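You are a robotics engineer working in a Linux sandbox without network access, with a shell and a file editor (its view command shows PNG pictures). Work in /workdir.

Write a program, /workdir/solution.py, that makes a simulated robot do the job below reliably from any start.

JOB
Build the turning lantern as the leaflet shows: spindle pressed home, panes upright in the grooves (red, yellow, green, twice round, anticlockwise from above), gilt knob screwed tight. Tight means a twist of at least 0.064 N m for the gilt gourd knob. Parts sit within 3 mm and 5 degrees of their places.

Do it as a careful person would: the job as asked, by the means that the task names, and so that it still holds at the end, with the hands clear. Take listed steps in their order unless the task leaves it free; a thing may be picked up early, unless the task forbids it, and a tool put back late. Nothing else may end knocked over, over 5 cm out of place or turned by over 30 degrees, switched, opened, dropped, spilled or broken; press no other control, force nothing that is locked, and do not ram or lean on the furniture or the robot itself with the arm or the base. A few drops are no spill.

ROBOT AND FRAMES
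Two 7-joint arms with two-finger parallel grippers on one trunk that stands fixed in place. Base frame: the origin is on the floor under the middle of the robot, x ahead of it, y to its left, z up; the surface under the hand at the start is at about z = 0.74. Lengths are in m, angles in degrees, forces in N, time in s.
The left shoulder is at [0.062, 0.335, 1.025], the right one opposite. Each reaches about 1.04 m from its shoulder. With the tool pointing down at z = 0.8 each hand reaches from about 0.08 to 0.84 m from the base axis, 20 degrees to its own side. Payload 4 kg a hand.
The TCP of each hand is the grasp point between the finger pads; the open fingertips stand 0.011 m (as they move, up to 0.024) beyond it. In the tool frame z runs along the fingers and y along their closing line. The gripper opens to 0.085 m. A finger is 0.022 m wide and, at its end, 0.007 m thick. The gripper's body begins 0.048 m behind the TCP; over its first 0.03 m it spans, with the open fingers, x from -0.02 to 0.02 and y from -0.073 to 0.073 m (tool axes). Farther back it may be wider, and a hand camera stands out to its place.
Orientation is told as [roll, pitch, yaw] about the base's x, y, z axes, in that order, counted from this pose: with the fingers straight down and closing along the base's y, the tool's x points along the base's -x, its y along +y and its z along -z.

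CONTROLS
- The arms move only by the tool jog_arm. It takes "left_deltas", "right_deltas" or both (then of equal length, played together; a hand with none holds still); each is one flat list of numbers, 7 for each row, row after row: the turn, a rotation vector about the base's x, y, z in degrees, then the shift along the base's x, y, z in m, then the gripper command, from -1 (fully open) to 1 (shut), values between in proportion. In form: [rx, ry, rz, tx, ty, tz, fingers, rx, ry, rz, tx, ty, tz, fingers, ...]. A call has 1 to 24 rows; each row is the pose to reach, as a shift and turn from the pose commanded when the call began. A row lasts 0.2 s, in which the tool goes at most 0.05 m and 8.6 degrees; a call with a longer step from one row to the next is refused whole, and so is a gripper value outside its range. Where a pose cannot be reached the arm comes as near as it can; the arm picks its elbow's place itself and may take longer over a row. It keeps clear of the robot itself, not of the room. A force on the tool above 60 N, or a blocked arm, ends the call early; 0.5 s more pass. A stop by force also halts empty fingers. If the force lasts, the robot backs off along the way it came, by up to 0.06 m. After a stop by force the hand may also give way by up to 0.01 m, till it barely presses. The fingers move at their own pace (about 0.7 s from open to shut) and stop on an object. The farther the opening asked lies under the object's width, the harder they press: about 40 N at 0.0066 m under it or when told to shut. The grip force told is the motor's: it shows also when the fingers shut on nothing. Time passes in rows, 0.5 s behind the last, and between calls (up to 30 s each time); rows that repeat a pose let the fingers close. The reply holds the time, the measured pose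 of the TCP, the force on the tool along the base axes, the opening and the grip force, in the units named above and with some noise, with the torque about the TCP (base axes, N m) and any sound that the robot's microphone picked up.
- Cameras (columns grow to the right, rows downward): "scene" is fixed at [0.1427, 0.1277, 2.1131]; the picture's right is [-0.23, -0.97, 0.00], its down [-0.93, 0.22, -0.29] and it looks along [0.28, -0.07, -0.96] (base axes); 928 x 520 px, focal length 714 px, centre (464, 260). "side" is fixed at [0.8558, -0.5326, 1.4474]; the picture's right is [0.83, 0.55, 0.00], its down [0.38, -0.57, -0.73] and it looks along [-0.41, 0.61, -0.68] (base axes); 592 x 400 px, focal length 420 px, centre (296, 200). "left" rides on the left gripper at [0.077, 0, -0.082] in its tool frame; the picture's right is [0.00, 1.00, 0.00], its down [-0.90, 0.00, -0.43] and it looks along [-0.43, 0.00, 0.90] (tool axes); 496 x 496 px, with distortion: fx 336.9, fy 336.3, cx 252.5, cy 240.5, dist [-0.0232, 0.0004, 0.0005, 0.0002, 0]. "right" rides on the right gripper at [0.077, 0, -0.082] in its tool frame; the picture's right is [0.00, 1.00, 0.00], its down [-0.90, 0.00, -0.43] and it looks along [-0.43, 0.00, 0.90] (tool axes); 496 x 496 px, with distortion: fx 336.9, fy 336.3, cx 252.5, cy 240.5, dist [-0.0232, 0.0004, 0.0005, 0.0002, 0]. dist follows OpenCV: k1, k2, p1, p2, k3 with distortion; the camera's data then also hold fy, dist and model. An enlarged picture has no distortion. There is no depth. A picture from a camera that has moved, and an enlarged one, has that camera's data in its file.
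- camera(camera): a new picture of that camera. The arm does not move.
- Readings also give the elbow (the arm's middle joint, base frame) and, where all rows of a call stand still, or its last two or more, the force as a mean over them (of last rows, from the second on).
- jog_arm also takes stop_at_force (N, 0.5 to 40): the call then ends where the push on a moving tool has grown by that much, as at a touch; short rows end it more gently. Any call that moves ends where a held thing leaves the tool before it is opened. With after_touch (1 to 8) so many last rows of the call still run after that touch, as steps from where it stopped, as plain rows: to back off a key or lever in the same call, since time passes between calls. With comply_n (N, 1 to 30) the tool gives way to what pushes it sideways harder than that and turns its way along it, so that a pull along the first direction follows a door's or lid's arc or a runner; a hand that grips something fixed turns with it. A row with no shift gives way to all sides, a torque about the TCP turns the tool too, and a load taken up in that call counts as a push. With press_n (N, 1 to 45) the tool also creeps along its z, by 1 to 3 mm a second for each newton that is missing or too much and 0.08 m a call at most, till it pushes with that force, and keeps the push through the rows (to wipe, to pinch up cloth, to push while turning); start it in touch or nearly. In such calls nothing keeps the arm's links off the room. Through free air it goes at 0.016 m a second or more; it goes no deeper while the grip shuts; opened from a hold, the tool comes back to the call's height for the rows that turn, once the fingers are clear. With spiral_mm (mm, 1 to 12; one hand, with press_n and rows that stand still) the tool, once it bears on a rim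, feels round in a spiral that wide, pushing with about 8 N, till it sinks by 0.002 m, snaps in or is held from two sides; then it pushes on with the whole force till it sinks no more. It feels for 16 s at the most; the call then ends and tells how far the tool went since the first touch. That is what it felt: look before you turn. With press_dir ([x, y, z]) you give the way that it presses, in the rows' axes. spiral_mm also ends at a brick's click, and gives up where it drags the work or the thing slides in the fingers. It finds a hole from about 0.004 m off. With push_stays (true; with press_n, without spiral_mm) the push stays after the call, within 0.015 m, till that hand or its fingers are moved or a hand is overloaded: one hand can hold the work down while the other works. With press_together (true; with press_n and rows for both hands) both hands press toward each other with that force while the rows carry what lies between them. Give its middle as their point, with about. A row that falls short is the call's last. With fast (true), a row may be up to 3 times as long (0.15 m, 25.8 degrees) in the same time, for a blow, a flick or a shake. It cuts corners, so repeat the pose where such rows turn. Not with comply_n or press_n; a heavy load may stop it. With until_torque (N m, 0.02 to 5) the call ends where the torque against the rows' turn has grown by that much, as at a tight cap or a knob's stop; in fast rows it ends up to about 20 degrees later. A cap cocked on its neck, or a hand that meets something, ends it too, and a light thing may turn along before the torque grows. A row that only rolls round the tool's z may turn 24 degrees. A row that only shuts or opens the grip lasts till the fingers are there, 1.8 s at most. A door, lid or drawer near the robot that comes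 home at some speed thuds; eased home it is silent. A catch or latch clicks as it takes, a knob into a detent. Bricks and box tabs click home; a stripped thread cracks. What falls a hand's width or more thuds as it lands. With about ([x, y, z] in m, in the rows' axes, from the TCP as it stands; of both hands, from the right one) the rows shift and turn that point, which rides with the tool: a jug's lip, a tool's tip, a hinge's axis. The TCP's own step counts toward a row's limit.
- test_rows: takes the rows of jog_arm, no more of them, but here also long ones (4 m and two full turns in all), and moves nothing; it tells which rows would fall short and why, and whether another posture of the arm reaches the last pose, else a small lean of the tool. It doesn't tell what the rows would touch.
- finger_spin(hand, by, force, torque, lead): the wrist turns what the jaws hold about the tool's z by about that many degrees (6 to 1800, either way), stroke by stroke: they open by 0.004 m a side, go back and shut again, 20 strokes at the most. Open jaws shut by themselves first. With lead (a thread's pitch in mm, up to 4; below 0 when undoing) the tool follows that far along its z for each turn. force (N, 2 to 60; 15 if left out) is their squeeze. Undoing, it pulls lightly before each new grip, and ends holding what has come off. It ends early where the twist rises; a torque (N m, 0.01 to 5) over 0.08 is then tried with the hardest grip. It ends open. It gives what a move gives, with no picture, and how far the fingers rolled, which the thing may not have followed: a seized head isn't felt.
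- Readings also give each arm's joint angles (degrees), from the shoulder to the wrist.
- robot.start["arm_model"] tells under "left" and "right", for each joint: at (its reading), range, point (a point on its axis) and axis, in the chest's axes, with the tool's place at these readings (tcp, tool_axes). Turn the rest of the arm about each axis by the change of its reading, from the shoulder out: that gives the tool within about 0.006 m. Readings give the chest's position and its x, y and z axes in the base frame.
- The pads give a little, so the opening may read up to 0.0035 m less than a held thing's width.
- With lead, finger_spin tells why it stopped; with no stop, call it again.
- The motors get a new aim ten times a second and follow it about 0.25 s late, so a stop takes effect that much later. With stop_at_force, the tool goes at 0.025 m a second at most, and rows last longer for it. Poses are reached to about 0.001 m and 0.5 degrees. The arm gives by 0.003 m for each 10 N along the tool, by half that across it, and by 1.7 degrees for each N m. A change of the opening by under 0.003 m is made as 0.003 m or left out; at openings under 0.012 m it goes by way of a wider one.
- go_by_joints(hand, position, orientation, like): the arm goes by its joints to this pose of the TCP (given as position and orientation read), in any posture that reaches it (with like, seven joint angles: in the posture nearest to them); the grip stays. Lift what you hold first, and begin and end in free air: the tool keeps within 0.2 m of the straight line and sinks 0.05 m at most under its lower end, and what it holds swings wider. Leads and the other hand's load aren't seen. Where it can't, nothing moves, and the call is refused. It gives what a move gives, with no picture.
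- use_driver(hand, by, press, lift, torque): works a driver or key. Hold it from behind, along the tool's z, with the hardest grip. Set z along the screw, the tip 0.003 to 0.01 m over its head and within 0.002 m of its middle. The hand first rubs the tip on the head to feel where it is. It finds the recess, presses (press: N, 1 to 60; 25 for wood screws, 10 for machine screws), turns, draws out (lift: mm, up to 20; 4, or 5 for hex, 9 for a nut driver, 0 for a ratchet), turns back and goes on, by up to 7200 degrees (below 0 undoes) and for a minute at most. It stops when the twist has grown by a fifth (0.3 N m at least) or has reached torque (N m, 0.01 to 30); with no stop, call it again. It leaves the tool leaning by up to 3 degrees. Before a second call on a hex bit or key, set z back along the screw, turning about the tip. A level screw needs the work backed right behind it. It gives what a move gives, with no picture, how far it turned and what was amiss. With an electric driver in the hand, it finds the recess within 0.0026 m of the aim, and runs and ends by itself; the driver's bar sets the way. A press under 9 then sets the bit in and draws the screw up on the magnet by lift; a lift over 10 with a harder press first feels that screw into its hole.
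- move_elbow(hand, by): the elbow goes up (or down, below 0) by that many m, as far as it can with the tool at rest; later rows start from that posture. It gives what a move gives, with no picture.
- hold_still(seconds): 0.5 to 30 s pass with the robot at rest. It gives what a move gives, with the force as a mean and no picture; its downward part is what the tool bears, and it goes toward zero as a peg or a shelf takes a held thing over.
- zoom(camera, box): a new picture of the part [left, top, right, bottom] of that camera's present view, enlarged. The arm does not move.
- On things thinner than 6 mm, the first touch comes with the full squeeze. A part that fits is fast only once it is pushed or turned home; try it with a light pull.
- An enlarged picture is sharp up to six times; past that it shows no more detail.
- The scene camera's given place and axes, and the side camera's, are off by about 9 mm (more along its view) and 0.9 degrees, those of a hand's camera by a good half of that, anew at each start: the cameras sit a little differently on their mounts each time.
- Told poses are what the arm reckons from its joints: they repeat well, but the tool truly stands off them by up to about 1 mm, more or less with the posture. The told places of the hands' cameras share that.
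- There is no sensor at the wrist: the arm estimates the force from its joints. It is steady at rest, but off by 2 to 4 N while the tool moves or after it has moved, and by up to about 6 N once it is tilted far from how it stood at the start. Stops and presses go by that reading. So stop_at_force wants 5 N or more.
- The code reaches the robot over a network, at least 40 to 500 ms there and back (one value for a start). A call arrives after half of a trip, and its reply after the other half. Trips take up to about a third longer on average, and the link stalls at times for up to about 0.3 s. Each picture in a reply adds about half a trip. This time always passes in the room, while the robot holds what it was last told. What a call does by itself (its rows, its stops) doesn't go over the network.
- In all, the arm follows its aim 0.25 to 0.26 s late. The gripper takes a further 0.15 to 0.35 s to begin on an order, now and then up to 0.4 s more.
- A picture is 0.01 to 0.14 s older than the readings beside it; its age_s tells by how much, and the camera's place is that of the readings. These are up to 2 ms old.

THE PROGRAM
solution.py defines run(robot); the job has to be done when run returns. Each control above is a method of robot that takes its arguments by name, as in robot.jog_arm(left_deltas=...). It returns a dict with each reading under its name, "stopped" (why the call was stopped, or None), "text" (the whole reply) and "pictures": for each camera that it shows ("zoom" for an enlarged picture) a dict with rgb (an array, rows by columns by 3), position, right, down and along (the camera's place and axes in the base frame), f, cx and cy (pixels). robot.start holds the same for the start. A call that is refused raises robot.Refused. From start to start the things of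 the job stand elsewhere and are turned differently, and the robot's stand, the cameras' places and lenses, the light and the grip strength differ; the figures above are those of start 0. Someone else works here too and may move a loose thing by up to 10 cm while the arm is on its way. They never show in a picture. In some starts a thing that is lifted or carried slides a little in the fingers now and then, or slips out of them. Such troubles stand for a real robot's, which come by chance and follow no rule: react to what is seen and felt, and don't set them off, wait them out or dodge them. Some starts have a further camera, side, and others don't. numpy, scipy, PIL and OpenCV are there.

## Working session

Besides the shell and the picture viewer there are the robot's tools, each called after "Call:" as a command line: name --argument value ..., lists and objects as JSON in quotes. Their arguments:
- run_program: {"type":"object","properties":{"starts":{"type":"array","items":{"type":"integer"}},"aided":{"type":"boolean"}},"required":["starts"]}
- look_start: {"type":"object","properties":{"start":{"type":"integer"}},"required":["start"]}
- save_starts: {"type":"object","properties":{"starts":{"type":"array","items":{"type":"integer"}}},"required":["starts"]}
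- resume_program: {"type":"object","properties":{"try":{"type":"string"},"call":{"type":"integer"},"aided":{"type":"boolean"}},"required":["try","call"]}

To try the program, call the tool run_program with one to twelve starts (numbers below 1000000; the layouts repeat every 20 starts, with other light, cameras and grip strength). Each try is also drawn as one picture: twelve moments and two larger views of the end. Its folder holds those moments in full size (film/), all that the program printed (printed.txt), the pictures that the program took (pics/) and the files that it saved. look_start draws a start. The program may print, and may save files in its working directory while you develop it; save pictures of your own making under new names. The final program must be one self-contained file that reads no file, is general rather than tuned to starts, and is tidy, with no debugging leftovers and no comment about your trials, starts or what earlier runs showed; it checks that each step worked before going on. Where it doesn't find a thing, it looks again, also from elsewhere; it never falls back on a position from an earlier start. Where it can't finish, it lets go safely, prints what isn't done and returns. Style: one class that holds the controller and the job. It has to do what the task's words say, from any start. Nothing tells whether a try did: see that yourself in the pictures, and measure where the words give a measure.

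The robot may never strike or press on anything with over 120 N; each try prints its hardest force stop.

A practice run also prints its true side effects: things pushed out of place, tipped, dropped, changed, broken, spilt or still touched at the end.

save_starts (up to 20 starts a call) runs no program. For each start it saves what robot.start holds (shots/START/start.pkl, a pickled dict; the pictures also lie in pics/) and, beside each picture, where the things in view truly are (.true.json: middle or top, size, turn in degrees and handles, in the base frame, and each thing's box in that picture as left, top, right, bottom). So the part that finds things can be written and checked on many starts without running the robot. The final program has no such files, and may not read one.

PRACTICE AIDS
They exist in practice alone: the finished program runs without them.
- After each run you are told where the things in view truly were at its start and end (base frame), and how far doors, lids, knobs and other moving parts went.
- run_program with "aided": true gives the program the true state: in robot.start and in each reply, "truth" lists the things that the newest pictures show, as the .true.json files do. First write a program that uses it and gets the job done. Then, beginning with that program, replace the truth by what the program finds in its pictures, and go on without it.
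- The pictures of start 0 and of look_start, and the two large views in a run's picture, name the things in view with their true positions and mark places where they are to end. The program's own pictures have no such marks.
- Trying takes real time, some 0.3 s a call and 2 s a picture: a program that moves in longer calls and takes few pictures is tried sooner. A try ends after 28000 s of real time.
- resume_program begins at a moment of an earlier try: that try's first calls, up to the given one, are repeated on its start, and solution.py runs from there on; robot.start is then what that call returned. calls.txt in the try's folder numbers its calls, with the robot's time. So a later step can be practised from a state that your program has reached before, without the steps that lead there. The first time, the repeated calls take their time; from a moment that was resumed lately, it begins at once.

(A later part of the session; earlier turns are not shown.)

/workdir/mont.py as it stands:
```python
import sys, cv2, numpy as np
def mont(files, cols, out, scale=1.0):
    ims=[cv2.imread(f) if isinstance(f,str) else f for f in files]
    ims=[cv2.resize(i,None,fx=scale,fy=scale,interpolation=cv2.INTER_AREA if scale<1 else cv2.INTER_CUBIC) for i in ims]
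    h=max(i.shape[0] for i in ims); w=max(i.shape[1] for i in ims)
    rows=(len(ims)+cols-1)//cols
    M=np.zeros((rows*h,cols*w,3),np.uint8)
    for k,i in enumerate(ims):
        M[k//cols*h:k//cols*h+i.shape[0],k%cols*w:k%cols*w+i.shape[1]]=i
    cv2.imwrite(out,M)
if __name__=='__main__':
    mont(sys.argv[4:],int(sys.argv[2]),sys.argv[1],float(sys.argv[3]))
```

View /workdir/v/a.png

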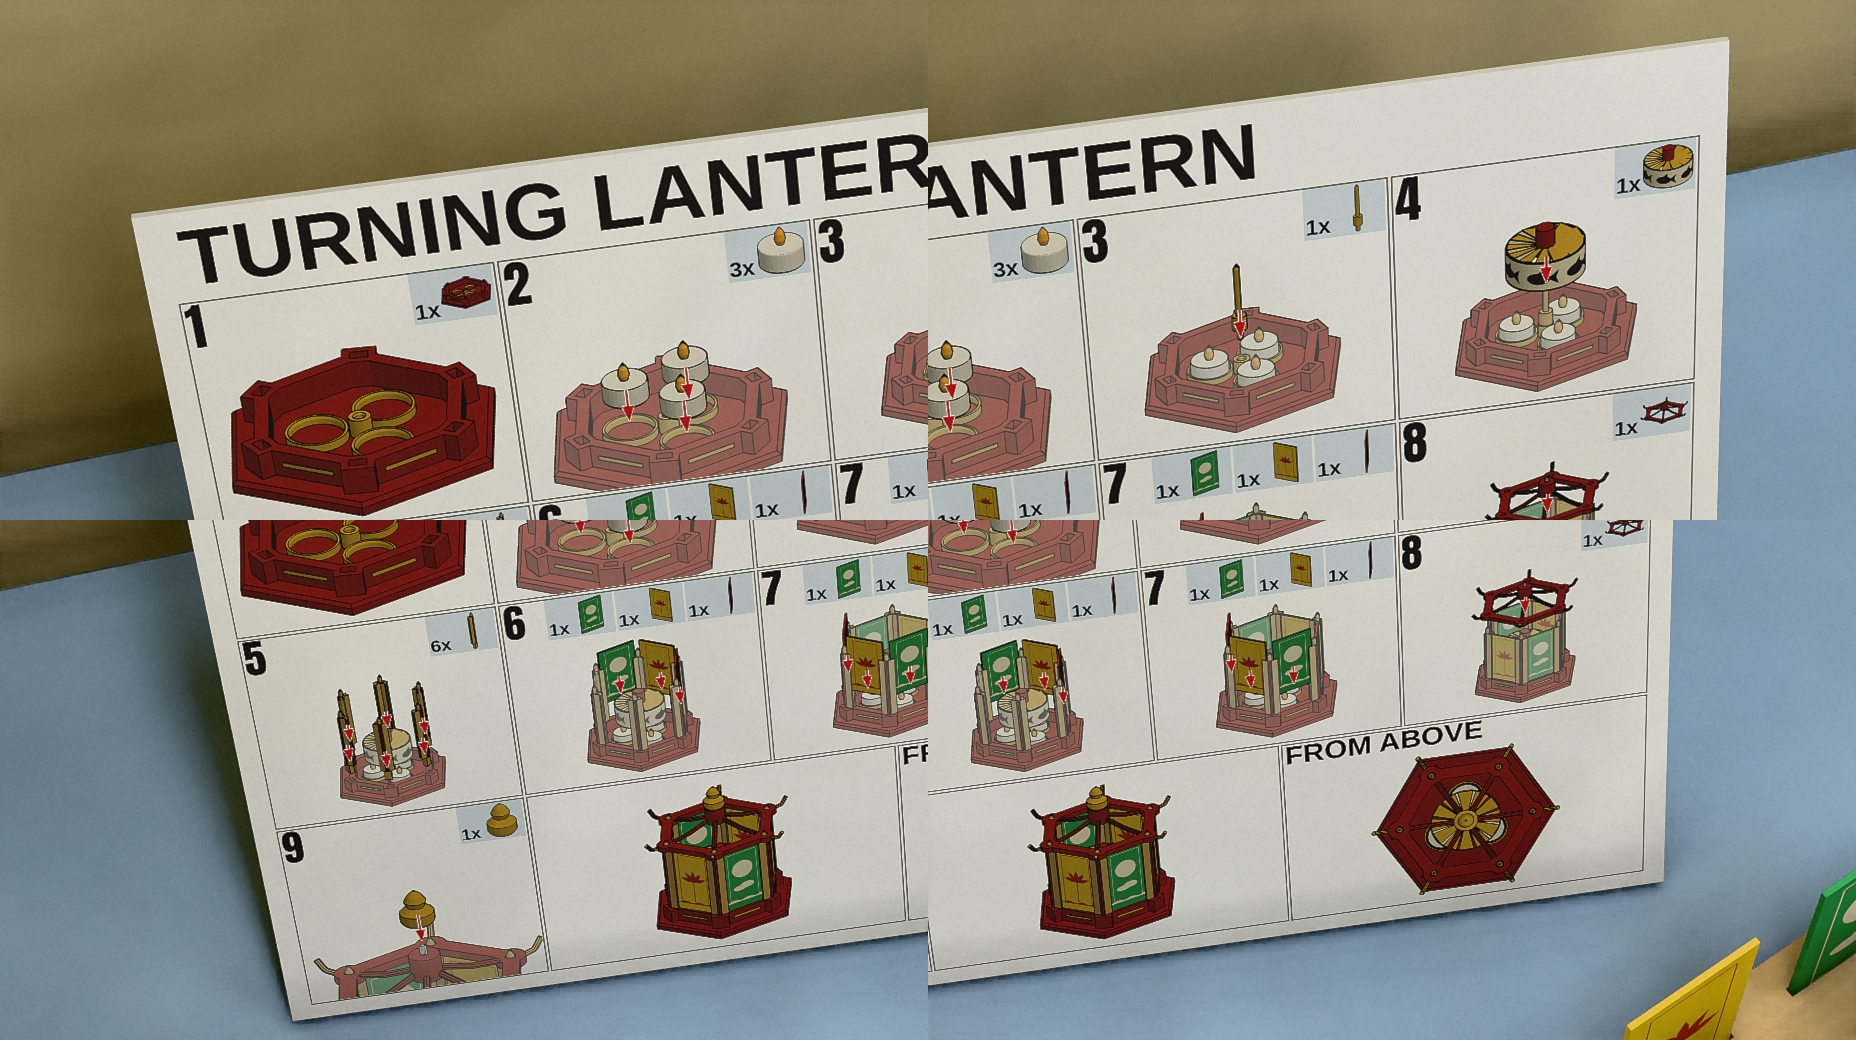

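View /workdir/v/b.png

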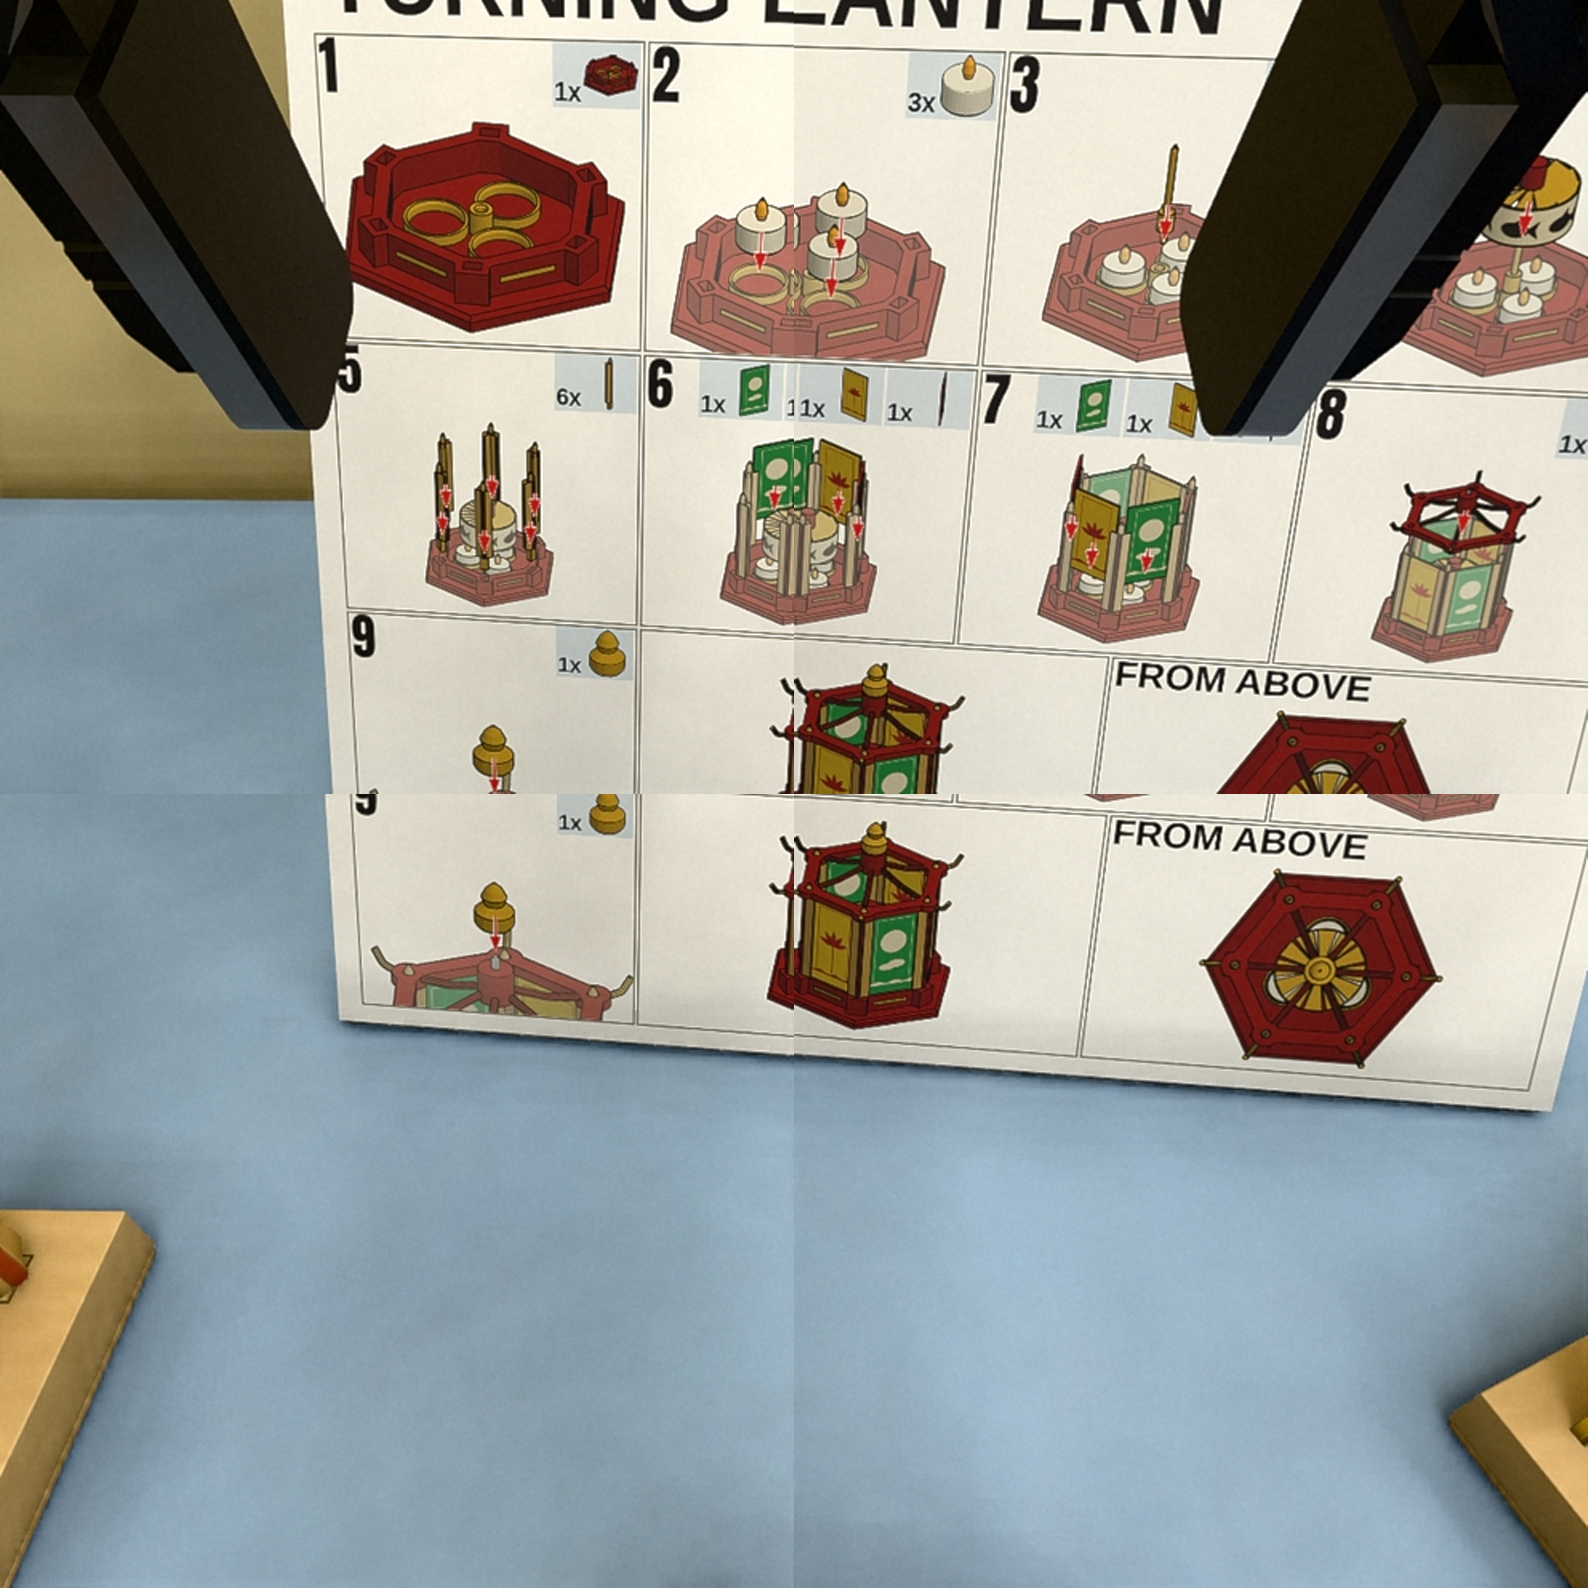

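View /workdir/v/c.png

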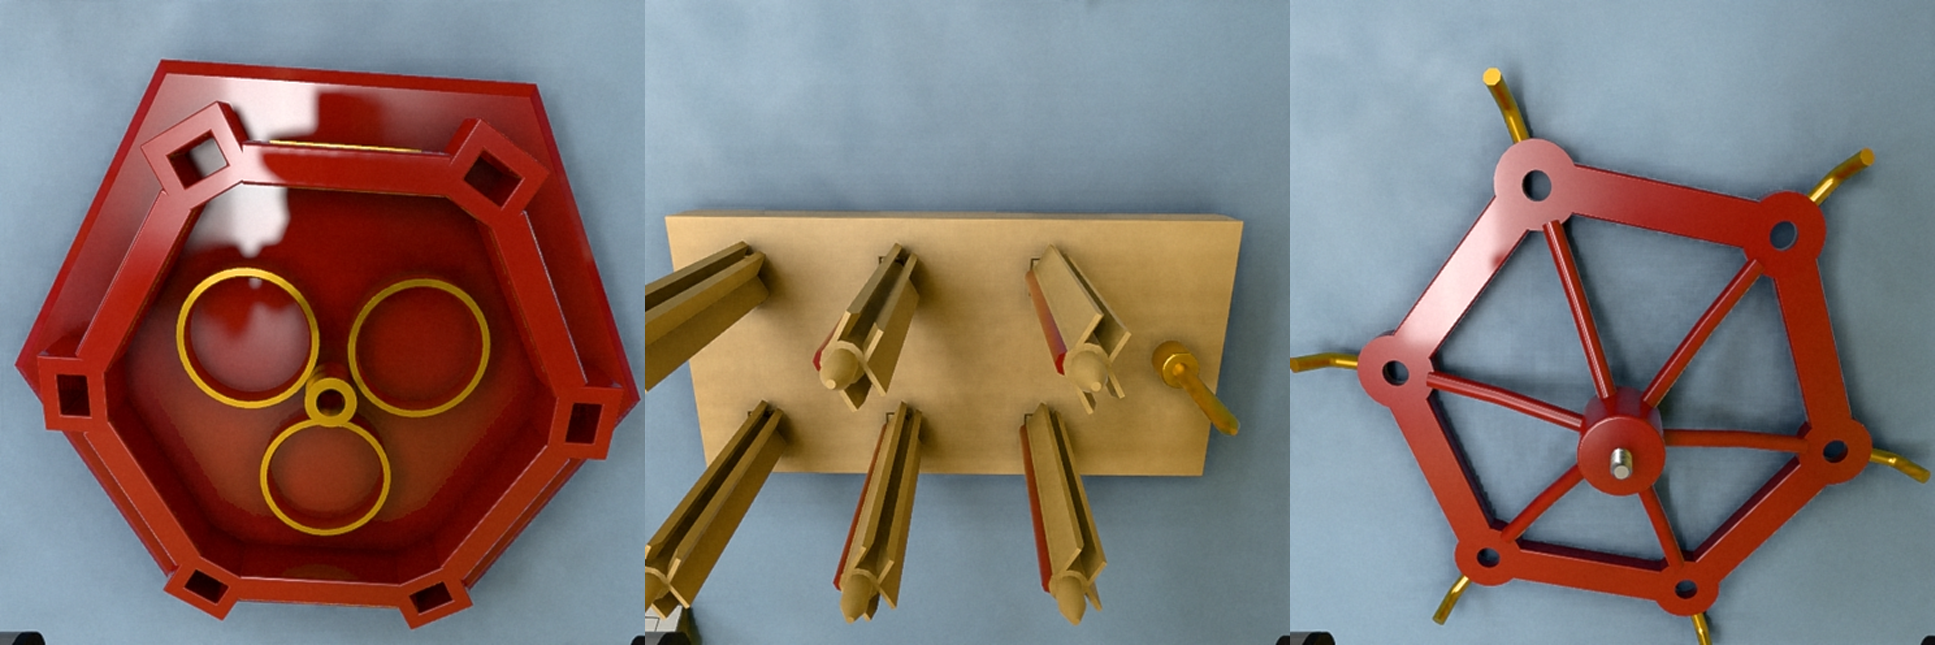

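```bash
cd /workdir; python3 - <<'E'
import pickle,numpy as np
from lib0 import *
for s in range(0,20,3):
    p=pickle.load(open(f'shots/{s}/start.pkl','rb'))
    for h in ('left','right'):
        c=p['pictures'][h]; R=rot(p[h+'_orientation'])
        print(s,h,(R.T@(c['position']-np.array(p[h+'_position']))).round(4),(R.T@c['along']).round(4),(R.T@c['right']).round(4),c['f'],c['fy'],c['cx'],c['cy'],c['dist'])
E
cat > lib0.py <<'E'
import numpy as np, cv2, json, pickle, time
from scipy.spatial.transform import Rotation as Rot
R0=np.diag([-1.,1.,-1.])
def rot(rpy): return Rot.from_euler('xyz',rpy,degrees=True).as_matrix()@R0
class Arm:
    def __init__(s,robot):
        s.r=robot; s.last=robot.start; s.grip={'left':-1,'right':-1}; s.n=0; s.cam=dict(robot.start.get('pictures',{}))
        s.yaw={h:s.last[h+'_orientation'][2] for h in s.grip}
        for h in s.grip:
            if s.yaw[h]<-60: s.yaw[h]+=360
    def pose(s,h): return np.array(s.last[h+'_position']),rot(s.last[h+'_orientation'])
    def call(s,name,**k):
        r=getattr(s.r,name)(**k)
        if 'left_position' in r: s.last=r
        return r
    def brief(s,h):
        r=s.last; return f"{r['time_s']} p{r[h+'_position']} o{r[h+'_orientation']} F{r[h+'_wrist_force']} T{r[h+'_ft_torque']} w{r[h+'_opening']} g{r[h+'_gripper_force']} j{r[h+'_joint angles']} {r['stopped']}"
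    def move(s,h,p,rpy=None,grip=None,step=.04,hold=1,**k):
        if grip is not None: s.grip[h]=grip
        p0,Rc=s.pose(h); o=np.array(s.last[h+'_orientation'],float); o[2]+=360*round((s.yaw[h]-o[2])/360)
        rpy=o if rpy is None else np.array(rpy,float); p=np.array(p,float)
        n=max(1,int(np.ceil(max(np.linalg.norm(p-p0)/step,np.linalg.norm(rpy-o)/7.5))))
        way=[(p0+(p-p0)*i/n,rot(o+(rpy-o)*i/n)) for i in range(1,n+1)]; way+=way[-1:]*hold
        while way:
            part,way=way[:20],way[20:]
            pc,Rc=s.pose(h); rows=[]
            for q,R in part: rows+=list(Rot.from_matrix(R@Rc.T).as_rotvec(degrees=True))+list(q-pc)+[s.grip[h]]
            r=s.call('jog_arm',**{h+'_deltas':[float(x) for x in rows]},**k)
            if r['stopped']: break
        s.yaw[h]=rpy[2]
        print(h,s.brief(h))
        return r
    def width(s,h,w):
        s.grip[h]=1-2*w/0.085
        r=s.call('jog_arm',**{h+'_deltas':[0,0,0,0,0,0,s.grip[h]]*2}); print(h,s.brief(h)); return r
    def aim(s,h,target,dist,rpy,off=0):
        R=rot(rpy); a=np.radians(25.5-off); along=R@np.array([-np.sin(a),0,np.cos(a)])
        return s.move(h,np.array(target)-along*dist-R@np.array([.077,0,-.082]),rpy,hold=3)
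    def snap(s,h,target,size,name):
        p,R=s.pose(h); c=p+R@np.array([.077,0,-.082]); C=R@np.array([[0,1,0],[-.9026,0,-.4305],[-.4305,0,.9026]]).T
        q=C.T@(np.array(target)-c); u=252.5+337*q[0]/q[2]; v=240.5+337*q[1]/q[2]; r=min(247,max(42,337*size/2/q[2]))
        u=np.clip(u,r,496-r); v=np.clip(v,r,496-r)
        z=s.call('zoom',camera=h,box=[int(u-r),int(v-r),int(u-r)+int(2*r),int(v-r)+int(2*r)])['pictures']['zoom']
        pickle.dump((z,{k:v for k,v in s.last.items() if k not in('pictures','truth')}),open(name+'.pkl','wb'))
        cv2.imwrite(name+'.png',z['rgb'][...,::-1])
E
cat lib0.py > solution.py; cat >> solution.py <<'E'
def run(robot):
    a=Arm(robot); B=[0.482,0.007,0.76]; t=time.time()
    k=0
    for rpy,d in (([0,0,0],.25),([0,15,45],.22),([0,0,90],.25),([0,20,135],.3),([0,0,180],.25),([0,15,225],.22),([0,0,270],.25)):
        a.aim('left',B,d,rpy); a.snap('left',B,.22,f'base{k}'); a.snap('left',B,.11,f'ring{k}'); k+=1
    a.move('left',[0.45,0.2,1.0],[0,0,90])
    P=[0.583,0.246,0.885]
    for k,(rpy,d) in enumerate((([0,20,90],.16),([0,0,90],.15),([0,0,0],.15),([0,0,180],.15),([0,0,270],.15))):
        a.aim('left',P,d,rpy); a.snap('left',P,.04,f'post{k}'); a.snap('left',[.613,.301,.87],.2,f'posts{k}')
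    a.move('left',[0.45,0.3,1.0],[0,0,0])
    P=[0.375,0.345,0.76]
    for k,(rpy,d) in enumerate((([0,20,0],.25),([0,-25,0],.25),([0,0,90],.25),([0,0,180],.25))):
        a.aim('left',P,d,rpy); a.snap('left',P,.22,f'roof{k}'); a.snap('left',[P[0],P[1],.775],.07,f'hub{k}')
    print(time.time()-t)
E
```

```text
0 left [ 0.0763  0.     -0.0822] [-0.4284 -0.0017  0.9036] [-0.002  1.     0.001] 336.9 336.3 252.5 240.5 [-0.0232  0.0004  0.0005  0.0002  0.    ]
0 right [ 0.0771 -0.0003 -0.0814] [-0.4291 -0.0013  0.9033] [-1.8e-03  1.0e+00  5.0e-04] 336.9 336.3 252.5 240.5 [-0.0232  0.0004  0.0005  0.0002  0.    ]
3 left [ 0.0774  0.0007 -0.0822] [-0.4304  0.0011  0.9026] [ 1.5e-03  1.0e+00 -5.0e-04] 336.9 336.3 252.5 240.5 [-0.0232  0.0004  0.0005  0.0002  0.    ]
3 right [ 0.0767 -0.0001 -0.0812] [-0.4298  0.0018  0.903 ] [ 0.0023  1.     -0.001 ] 336.9 336.3 252.5 240.5 [-0.0232  0.0004  0.0005  0.0002  0.    ]
6 left [ 0.0777  0.0005 -0.0823] [-4.296e-01 -8.000e-04  9.031e-01] [-4.e-04  1.e+00  7.e-04] 336.9 336.3 252.5 240.5 [-0.0232  0.0004  0.0005  0.0002  0.    ]
6 right [ 0.0769  0.0001 -0.0814] [-0.4293 -0.0011  0.9033] [-6.e-04  1.e+00  9.e-04] 336.9 336.3 252.5 240.5 [-0.0232  0.0004  0.0005  0.0002  0.    ]
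9 left [ 0.0761  0.0001 -0.0822] [-4.305e-01 -1.000e-04  9.026e-01] [1.4e-03 1.0e+00 9.0e-04] 336.9 336.3 252.5 240.5 [-0.0232  0.0004  0.0005  0.0002  0.    ]
9 right [ 0.077   0.0002 -0.0817] [-4.293e-01  2.000e-04  9.032e-01] [1.e-03 1.e+00 2.e-04] 336.9 336.3 252.5 240.5 [-0.0232  0.0004  0.0005  0.0002  0.    ]
12 left [ 0.0772  0.0001 -0.0815] [-4.302e-01 -1.000e-04  9.028e-01] [-6.e-04  1.e+00 -2.e-04] 336.9 336.3 252.5 240.5 [-0.0232  0.0004  0.0005  0.0002  0.    ]
12 right [ 0.0771  0.0002 -0.0813] [-4.307e-01  1.000e-04  9.025e-01] [-1.5e-03  1.0e+00 -7.0e-04] 336.9 336.3 252.5 240.5 [-0.0232  0.0004  0.0005  0.0002  0.    ]
15 left [ 0.0763  0.0001 -0.0822] [-0.4312  0.0011  0.9022] [ 1.1e-03  1.0e+00 -6.0e-04] 336.9 336.3 252.5 240.5 [-0.0232  0.0004  0.0005  0.0002  0.    ]
15 right [ 0.077   0.0001 -0.0814] [-4.300e-01  1.000e-04  9.028e-01] [8.e-04 1.e+00 2.e-04] 336.9 336.3 252.5 240.5 [-0.0232  0.0004  0.0005  0.0002  0.    ]
18 left [ 0.0766 -0.0003 -0.0824] [-4.322e-01 -1.000e-04  9.018e-01] [-5.e-04  1.e+00 -1.e-04] 336.9 336.3 252.5 240.5 [-0.0232  0.0004  0.0005  0.0002  0.    ]
18 right [ 0.077  -0.0001 -0.0813] [-4.320e-01  5.000e-04  9.019e-01] [ 7.e-04  1.e+00 -1.e-04] 336.9 336.3 252.5 240.5 [-0.0232  0.0004  0.0005  0.0002  0.    ]
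```

Call:
run_program --starts '[0]'

```text
start 0: the program ran to its end; ended at 76 s after 53 calls; force stops 0; side effects: none; picture: runs/003_start0/film.png
truly, at the start (base frame, m): lantern base middle [0.482, 0.007, 0.758], turned -93.0 degrees; battery tea light middle [0.292, -0.008, 0.757], turned -157.0 degrees; battery tea light middle [0.408, 0.17, 0.757], turned 96.0 degrees; battery tea light middle [0.311, 0.118, 0.757], turned 123.0 degrees; paper carp wheel middle [0.397, -0.214, 0.768], turned 144.0 degrees; grooved lantern post middle [0.584, 0.356, 0.818], turned -90.0 degrees; grooved lantern post middle [0.583, 0.301, 0.818], turned -90.0 degrees; grooved lantern post middle [0.583, 0.246, 0.818], turned -90.0 degrees; grooved lantern post middle [0.644, 0.356, 0.818], turned -90.0 degrees; grooved lantern post middle [0.643, 0.301, 0.818], turned -90.0 degrees; grooved lantern post middle [0.643, 0.246, 0.818], turned -90.0 degrees; red lantern pane middle [0.52, -0.246, 0.798], turned -68.0 degrees; yellow lantern pane middle [0.556, -0.335, 0.798], turned -68.0 degrees; green lantern pane middle [0.571, -0.225, 0.798], turned -68.0 degrees; red lantern pane middle [0.607, -0.314, 0.798], turned -68.0 degrees; yellow lantern pane middle [0.622, -0.205, 0.798], turned -68.0 degrees
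truly, at the end (base frame, m): lantern base middle [0.482, 0.007, 0.758], turned -93.0 degrees; battery tea light middle [0.292, -0.008, 0.757], turned -157.0 degrees; battery tea light middle [0.408, 0.17, 0.757], turned 96.0 degrees; battery tea light middle [0.311, 0.118, 0.757], turned 123.0 degrees; paper carp wheel middle [0.397, -0.214, 0.768], turned 144.0 degrees; grooved lantern post middle [0.584, 0.356, 0.818], turned -90.0 degrees; grooved lantern post middle [0.583, 0.301, 0.818], turned -90.0 degrees; grooved lantern post middle [0.583, 0.246, 0.818], turned -90.0 degrees; grooved lantern post middle [0.644, 0.356, 0.818], turned -90.0 degrees; grooved lantern post middle [0.643, 0.301, 0.818], turned -90.0 degrees; grooved lantern post middle [0.643, 0.246, 0.818], turned -90.0 degrees; red lantern pane middle [0.52, -0.246, 0.798], turned -68.0 degrees; yellow lantern pane middle [0.556, -0.335, 0.798], turned -68.0 degrees; green lantern pane middle [0.571, -0.225, 0.798], turned -68.0 degrees; red lantern pane middle [0.607, -0.314, 0.798], turned -68.0 degrees; yellow lantern pane middle [0.622, -0.205, 0.798], turned -68.0 degrees
036] o[-0.3, 0.1, 90.3] F[0.8, 0.1, -1.0] T[0.09, 0.15, 0.01] w0.0851 g0.1 j[42.3, 39.2, 4.3, 76.8, -2.9, 63.9, 52.1] None
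left 12.3 p[0.471, 0.0179, 0.9556] o[0.2, 19.7, 135.1] F[2.4, -1.2, -1.7] T[0.16, 0.24, 0.08] w0.0851 g0.0 j[45.3, 20.8, 13.9, 102.6, -14.6, 38.5, 21.9] None
left 15.7 p[0.5127, 0.0065, 0.9031] o[0.1, 0.4, 179.8] F[0.4, 0.7, -0.5] T[0.01, 0.09, -0.13] w0.0851 g0.0 j[50.5, 41.6, 27.7, 76.2, -19.5, 66.6, -21.0] None
left 19.1 p[0.4726, -0.0017, 0.8776] o[0.2, 14.9, -134.8] F[1.0, 0.5, -0.8] T[0.07, 0.15, 0.01] w0.0851 g0.1 j[73.2, 45.1, 46.1, 86.1, -18.8, 58.2, -72.8] None
left 22.4 p[0.482, 0.0375, 0.9033] o[-0.4, 0.0, -90.2] F[0.7, -0.3, 0.5] T[0.08, 0.22, -0.1] w0.0851 g0.0 j[63.6, 42.6, 51.7, 86.0, -34.9, 68.8, -96.1] None
left 29.5 p[0.45, 0.1998, 0.9995] o[0.3, 0.2, 90.0] F[1.0, 0.3, -1.2] T[-0.01, 0.25, -0.1] w0.0851 g0.1 j[28.9, 16.7, 14.3, 95.8, -4.7, 68.2, 76.6] None
left 31.8 p[0.5836, 0.275, 0.9407] o[0.0, 19.7, 90.3] F[1.1, -1.1, -0.1] T[0.11, 0.17, -0.04] w0.0851 g0.1 j[1.2, 35.2, 11.4, 81.0, -27.9, 69.8, 109.1] None
left 34.3 p[0.5827, 0.2587, 0.9382] o[0.1, 0.2, 90.1] F[0.1, 0.6, 0.5] T[-0.12, 0.19, -0.05] w0.0851 g0.1 j[18.2, 35.0, 18.4, 79.1, -11.4, 67.8, 91.3] None
left 38.9 p[0.5952, 0.2459, 0.9388] o[-0.1, 0.0, -0.2] F[0.4, 0.5, -0.9] T[0.01, 0.08, 0.02] w0.0851 g0.0 j[6.8, 36.4, -3.4, 75.2, 2.1, 68.4, 169.8] None
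left 46.5 p[0.5706, 0.2458, 0.9382] o[0.1, -0.3, -179.9] F[1.2, 1.2, -0.6] T[-0.13, 0.21, 0.0] w0.0851 g0.0 j[31.7, 37.0, 39.1, 81.7, -23.9, 70.1, 10.0] None
left 50.9 p[0.5827, 0.2342, 0.9388] o[-0.4, 0.2, -90.3] F[1.1, -0.4, 0.6] T[0.08, 0.2, -0.05] w0.0851 g0.0 j[41.3, 45.4, 60.6, 78.6, -39.0, 78.6, -70.4] None
left 60.4 p[0.4493, 0.3002, 0.9998] o[0.0, 0.3, -0.1] F[1.3, -0.5, -0.3] T[0.18, 0.23, -0.03] w0.0851 g0.0 j[3.2, 14.2, -1.3, 98.9, 0.3, 67.2, 175.5] None
left 62.2 p[0.3955, 0.3446, 0.9053] o[0.1, 20.0, 0.2] F[1.0, -1.1, -0.5] T[0.11, 0.18, -0.12] w0.0851 g0.1 j[-11.0, 29.1, -12.9, 100.8, 6.1, 71.0, 175.4] None
left 65.6 p[0.3124, 0.3451, 0.8838] o[0.1, -14.8, 0.0] F[2.9, 0.9, -1.0] T[0.09, 0.37, 0.04] w0.0851 g0.1 j[-70.8, 4.3, -67.0, 145.1, 9.5, 18.7, 175.6] None
left 70.3 p[0.3748, 0.3139, 0.9035] o[-0.1, 0.3, 89.9] F[-0.4, -0.7, -1.6] T[0.05, 0.05, 0.03] w0.0851 g0.1 j[-24.1, 15.6, -32.0, 121.4, 11.0, 45.7, 75.5] None
left 74.8 p[0.4053, 0.3451, 0.9033] o[0.1, -0.2, -179.9] F[0.1, 0.0, -0.4] T[0.1, 0.01, -0.03] w0.0851 g0.1 j[-10.8, 16.8, -9.9, 116.7, 3.8, 47.0, -1.4] None
53.649890661239624
```

```bash
cd /workdir; R=runs/003_start0; python3 mont.py v/a.png 4 1 $R/base{0,1,2,3}.png $R/ring{0,1,2,3}.png $R/post{0,1,2,3}.png $R/hub{0,1,2,3}.png; python3 - <<'E'
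import pickle,numpy as np
from lib0 import *
np.set_printoptions(suppress=True,linewidth=200)
for n in [f'base{k}' for k in range(7)]+[f'post{k}' for k in range(5)]+[f'roof{k}' for k in range(4)]:
    c,p=pickle.load(open(f'runs/003_start0/{n}.pkl','rb')); h='left'
    R=rot(p[h+'_orientation'])
    print(n,p[h+'_orientation'],(R.T@(c['position']-np.array(p[h+'_position']))).round(4),(R.T@c['along']).round(4),(R.T@c['right']).round(4),c['f'])
E
```

```text
base0 [0.0, 0.0, 0.0] [ 0.0763  0.0001 -0.082 ] [-0.4297 -0.0021  0.903 ] [-0.0021  1.      0.0013] 558.1
base1 [0.0, 15.0, 44.8] [ 0.0767 -0.0008 -0.0821] [-0.4288  0.0006  0.9034] [-0.0016  1.0001 -0.0015] 490.4
base2 [-0.3, 0.1, 90.3] [ 0.0768 -0.0006 -0.0824] [-0.4298  0.0006  0.903 ] [-0.0025  1.     -0.0018] 558.2
base3 [0.2, 19.7, 135.1] [ 0.0776 -0.0005 -0.0816] [-0.4303  0.0009  0.9027] [-0.0016  1.     -0.0019] 673.5
base4 [0.1, 0.4, 179.8] [ 0.0775  0.0002 -0.082 ] [-0.432   0.0001  0.9019] [-0.0013  1.     -0.0007] 558.1
base5 [0.2, 14.9, -134.8] [ 0.0776  0.0003 -0.082 ] [-0.4317 -0.0008  0.902 ] [-0.0026  1.     -0.0004] 490.4
base6 [-0.4, 0.0, -90.2] [ 0.0771  0.0007 -0.082 ] [-0.4315 -0.0011  0.9021] [-0.0013  1.      0.0006] 558.2
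post0 [0.0, 19.7, 90.3] [ 0.0772 -0.0005 -0.0826] [-0.4298  0.0015  0.903 ] [-0.0007  1.     -0.0021] 1985.3
post1 [0.1, 0.2, 90.1] [ 0.077  -0.0005 -0.0821] [-0.4304 -0.      0.9027] [-0.0021  1.     -0.001 ] 1872.5
post2 [-0.1, 0.0, -0.2] [ 0.0762 -0.     -0.0823] [-0.4295 -0.001   0.903 ] [-0.001   1.      0.0006] 1872.5
post3 [0.1, -0.3, -179.9] [ 0.0777 -0.0001 -0.0821] [-0.4317  0.0007  0.902 ] [-0.0022  1.     -0.0017] 1851.4
post4 [-0.4, 0.2, -90.3] [ 0.0768  0.0007 -0.0819] [-0.4316 -0.0019  0.902 ] [-0.0016  1.0001  0.0014] 1872.5
roof0 [0.1, 20.0, 0.2] [ 0.0764 -0.0001 -0.0825] [-0.4288 -0.0008  0.9034] [-0.0018  1.      0.    ] 558.2
roof1 [0.1, -14.8, 0.0] [ 0.0761 -0.0003 -0.0821] [-0.4284 -0.0007  0.9035] [-0.0008  1.      0.0002] 539.6
roof2 [-0.1, 0.3, 89.9] [ 0.0771 -0.0007 -0.0822] [-0.4293  0.0006  0.9032] [-0.0027  1.     -0.002 ] 558.1
roof3 [0.1, -0.2, -179.9] [ 0.0777  0.0002 -0.0824] [-0.4323 -0.0001  0.9017] [-0.002   1.     -0.0007] 556.3
```

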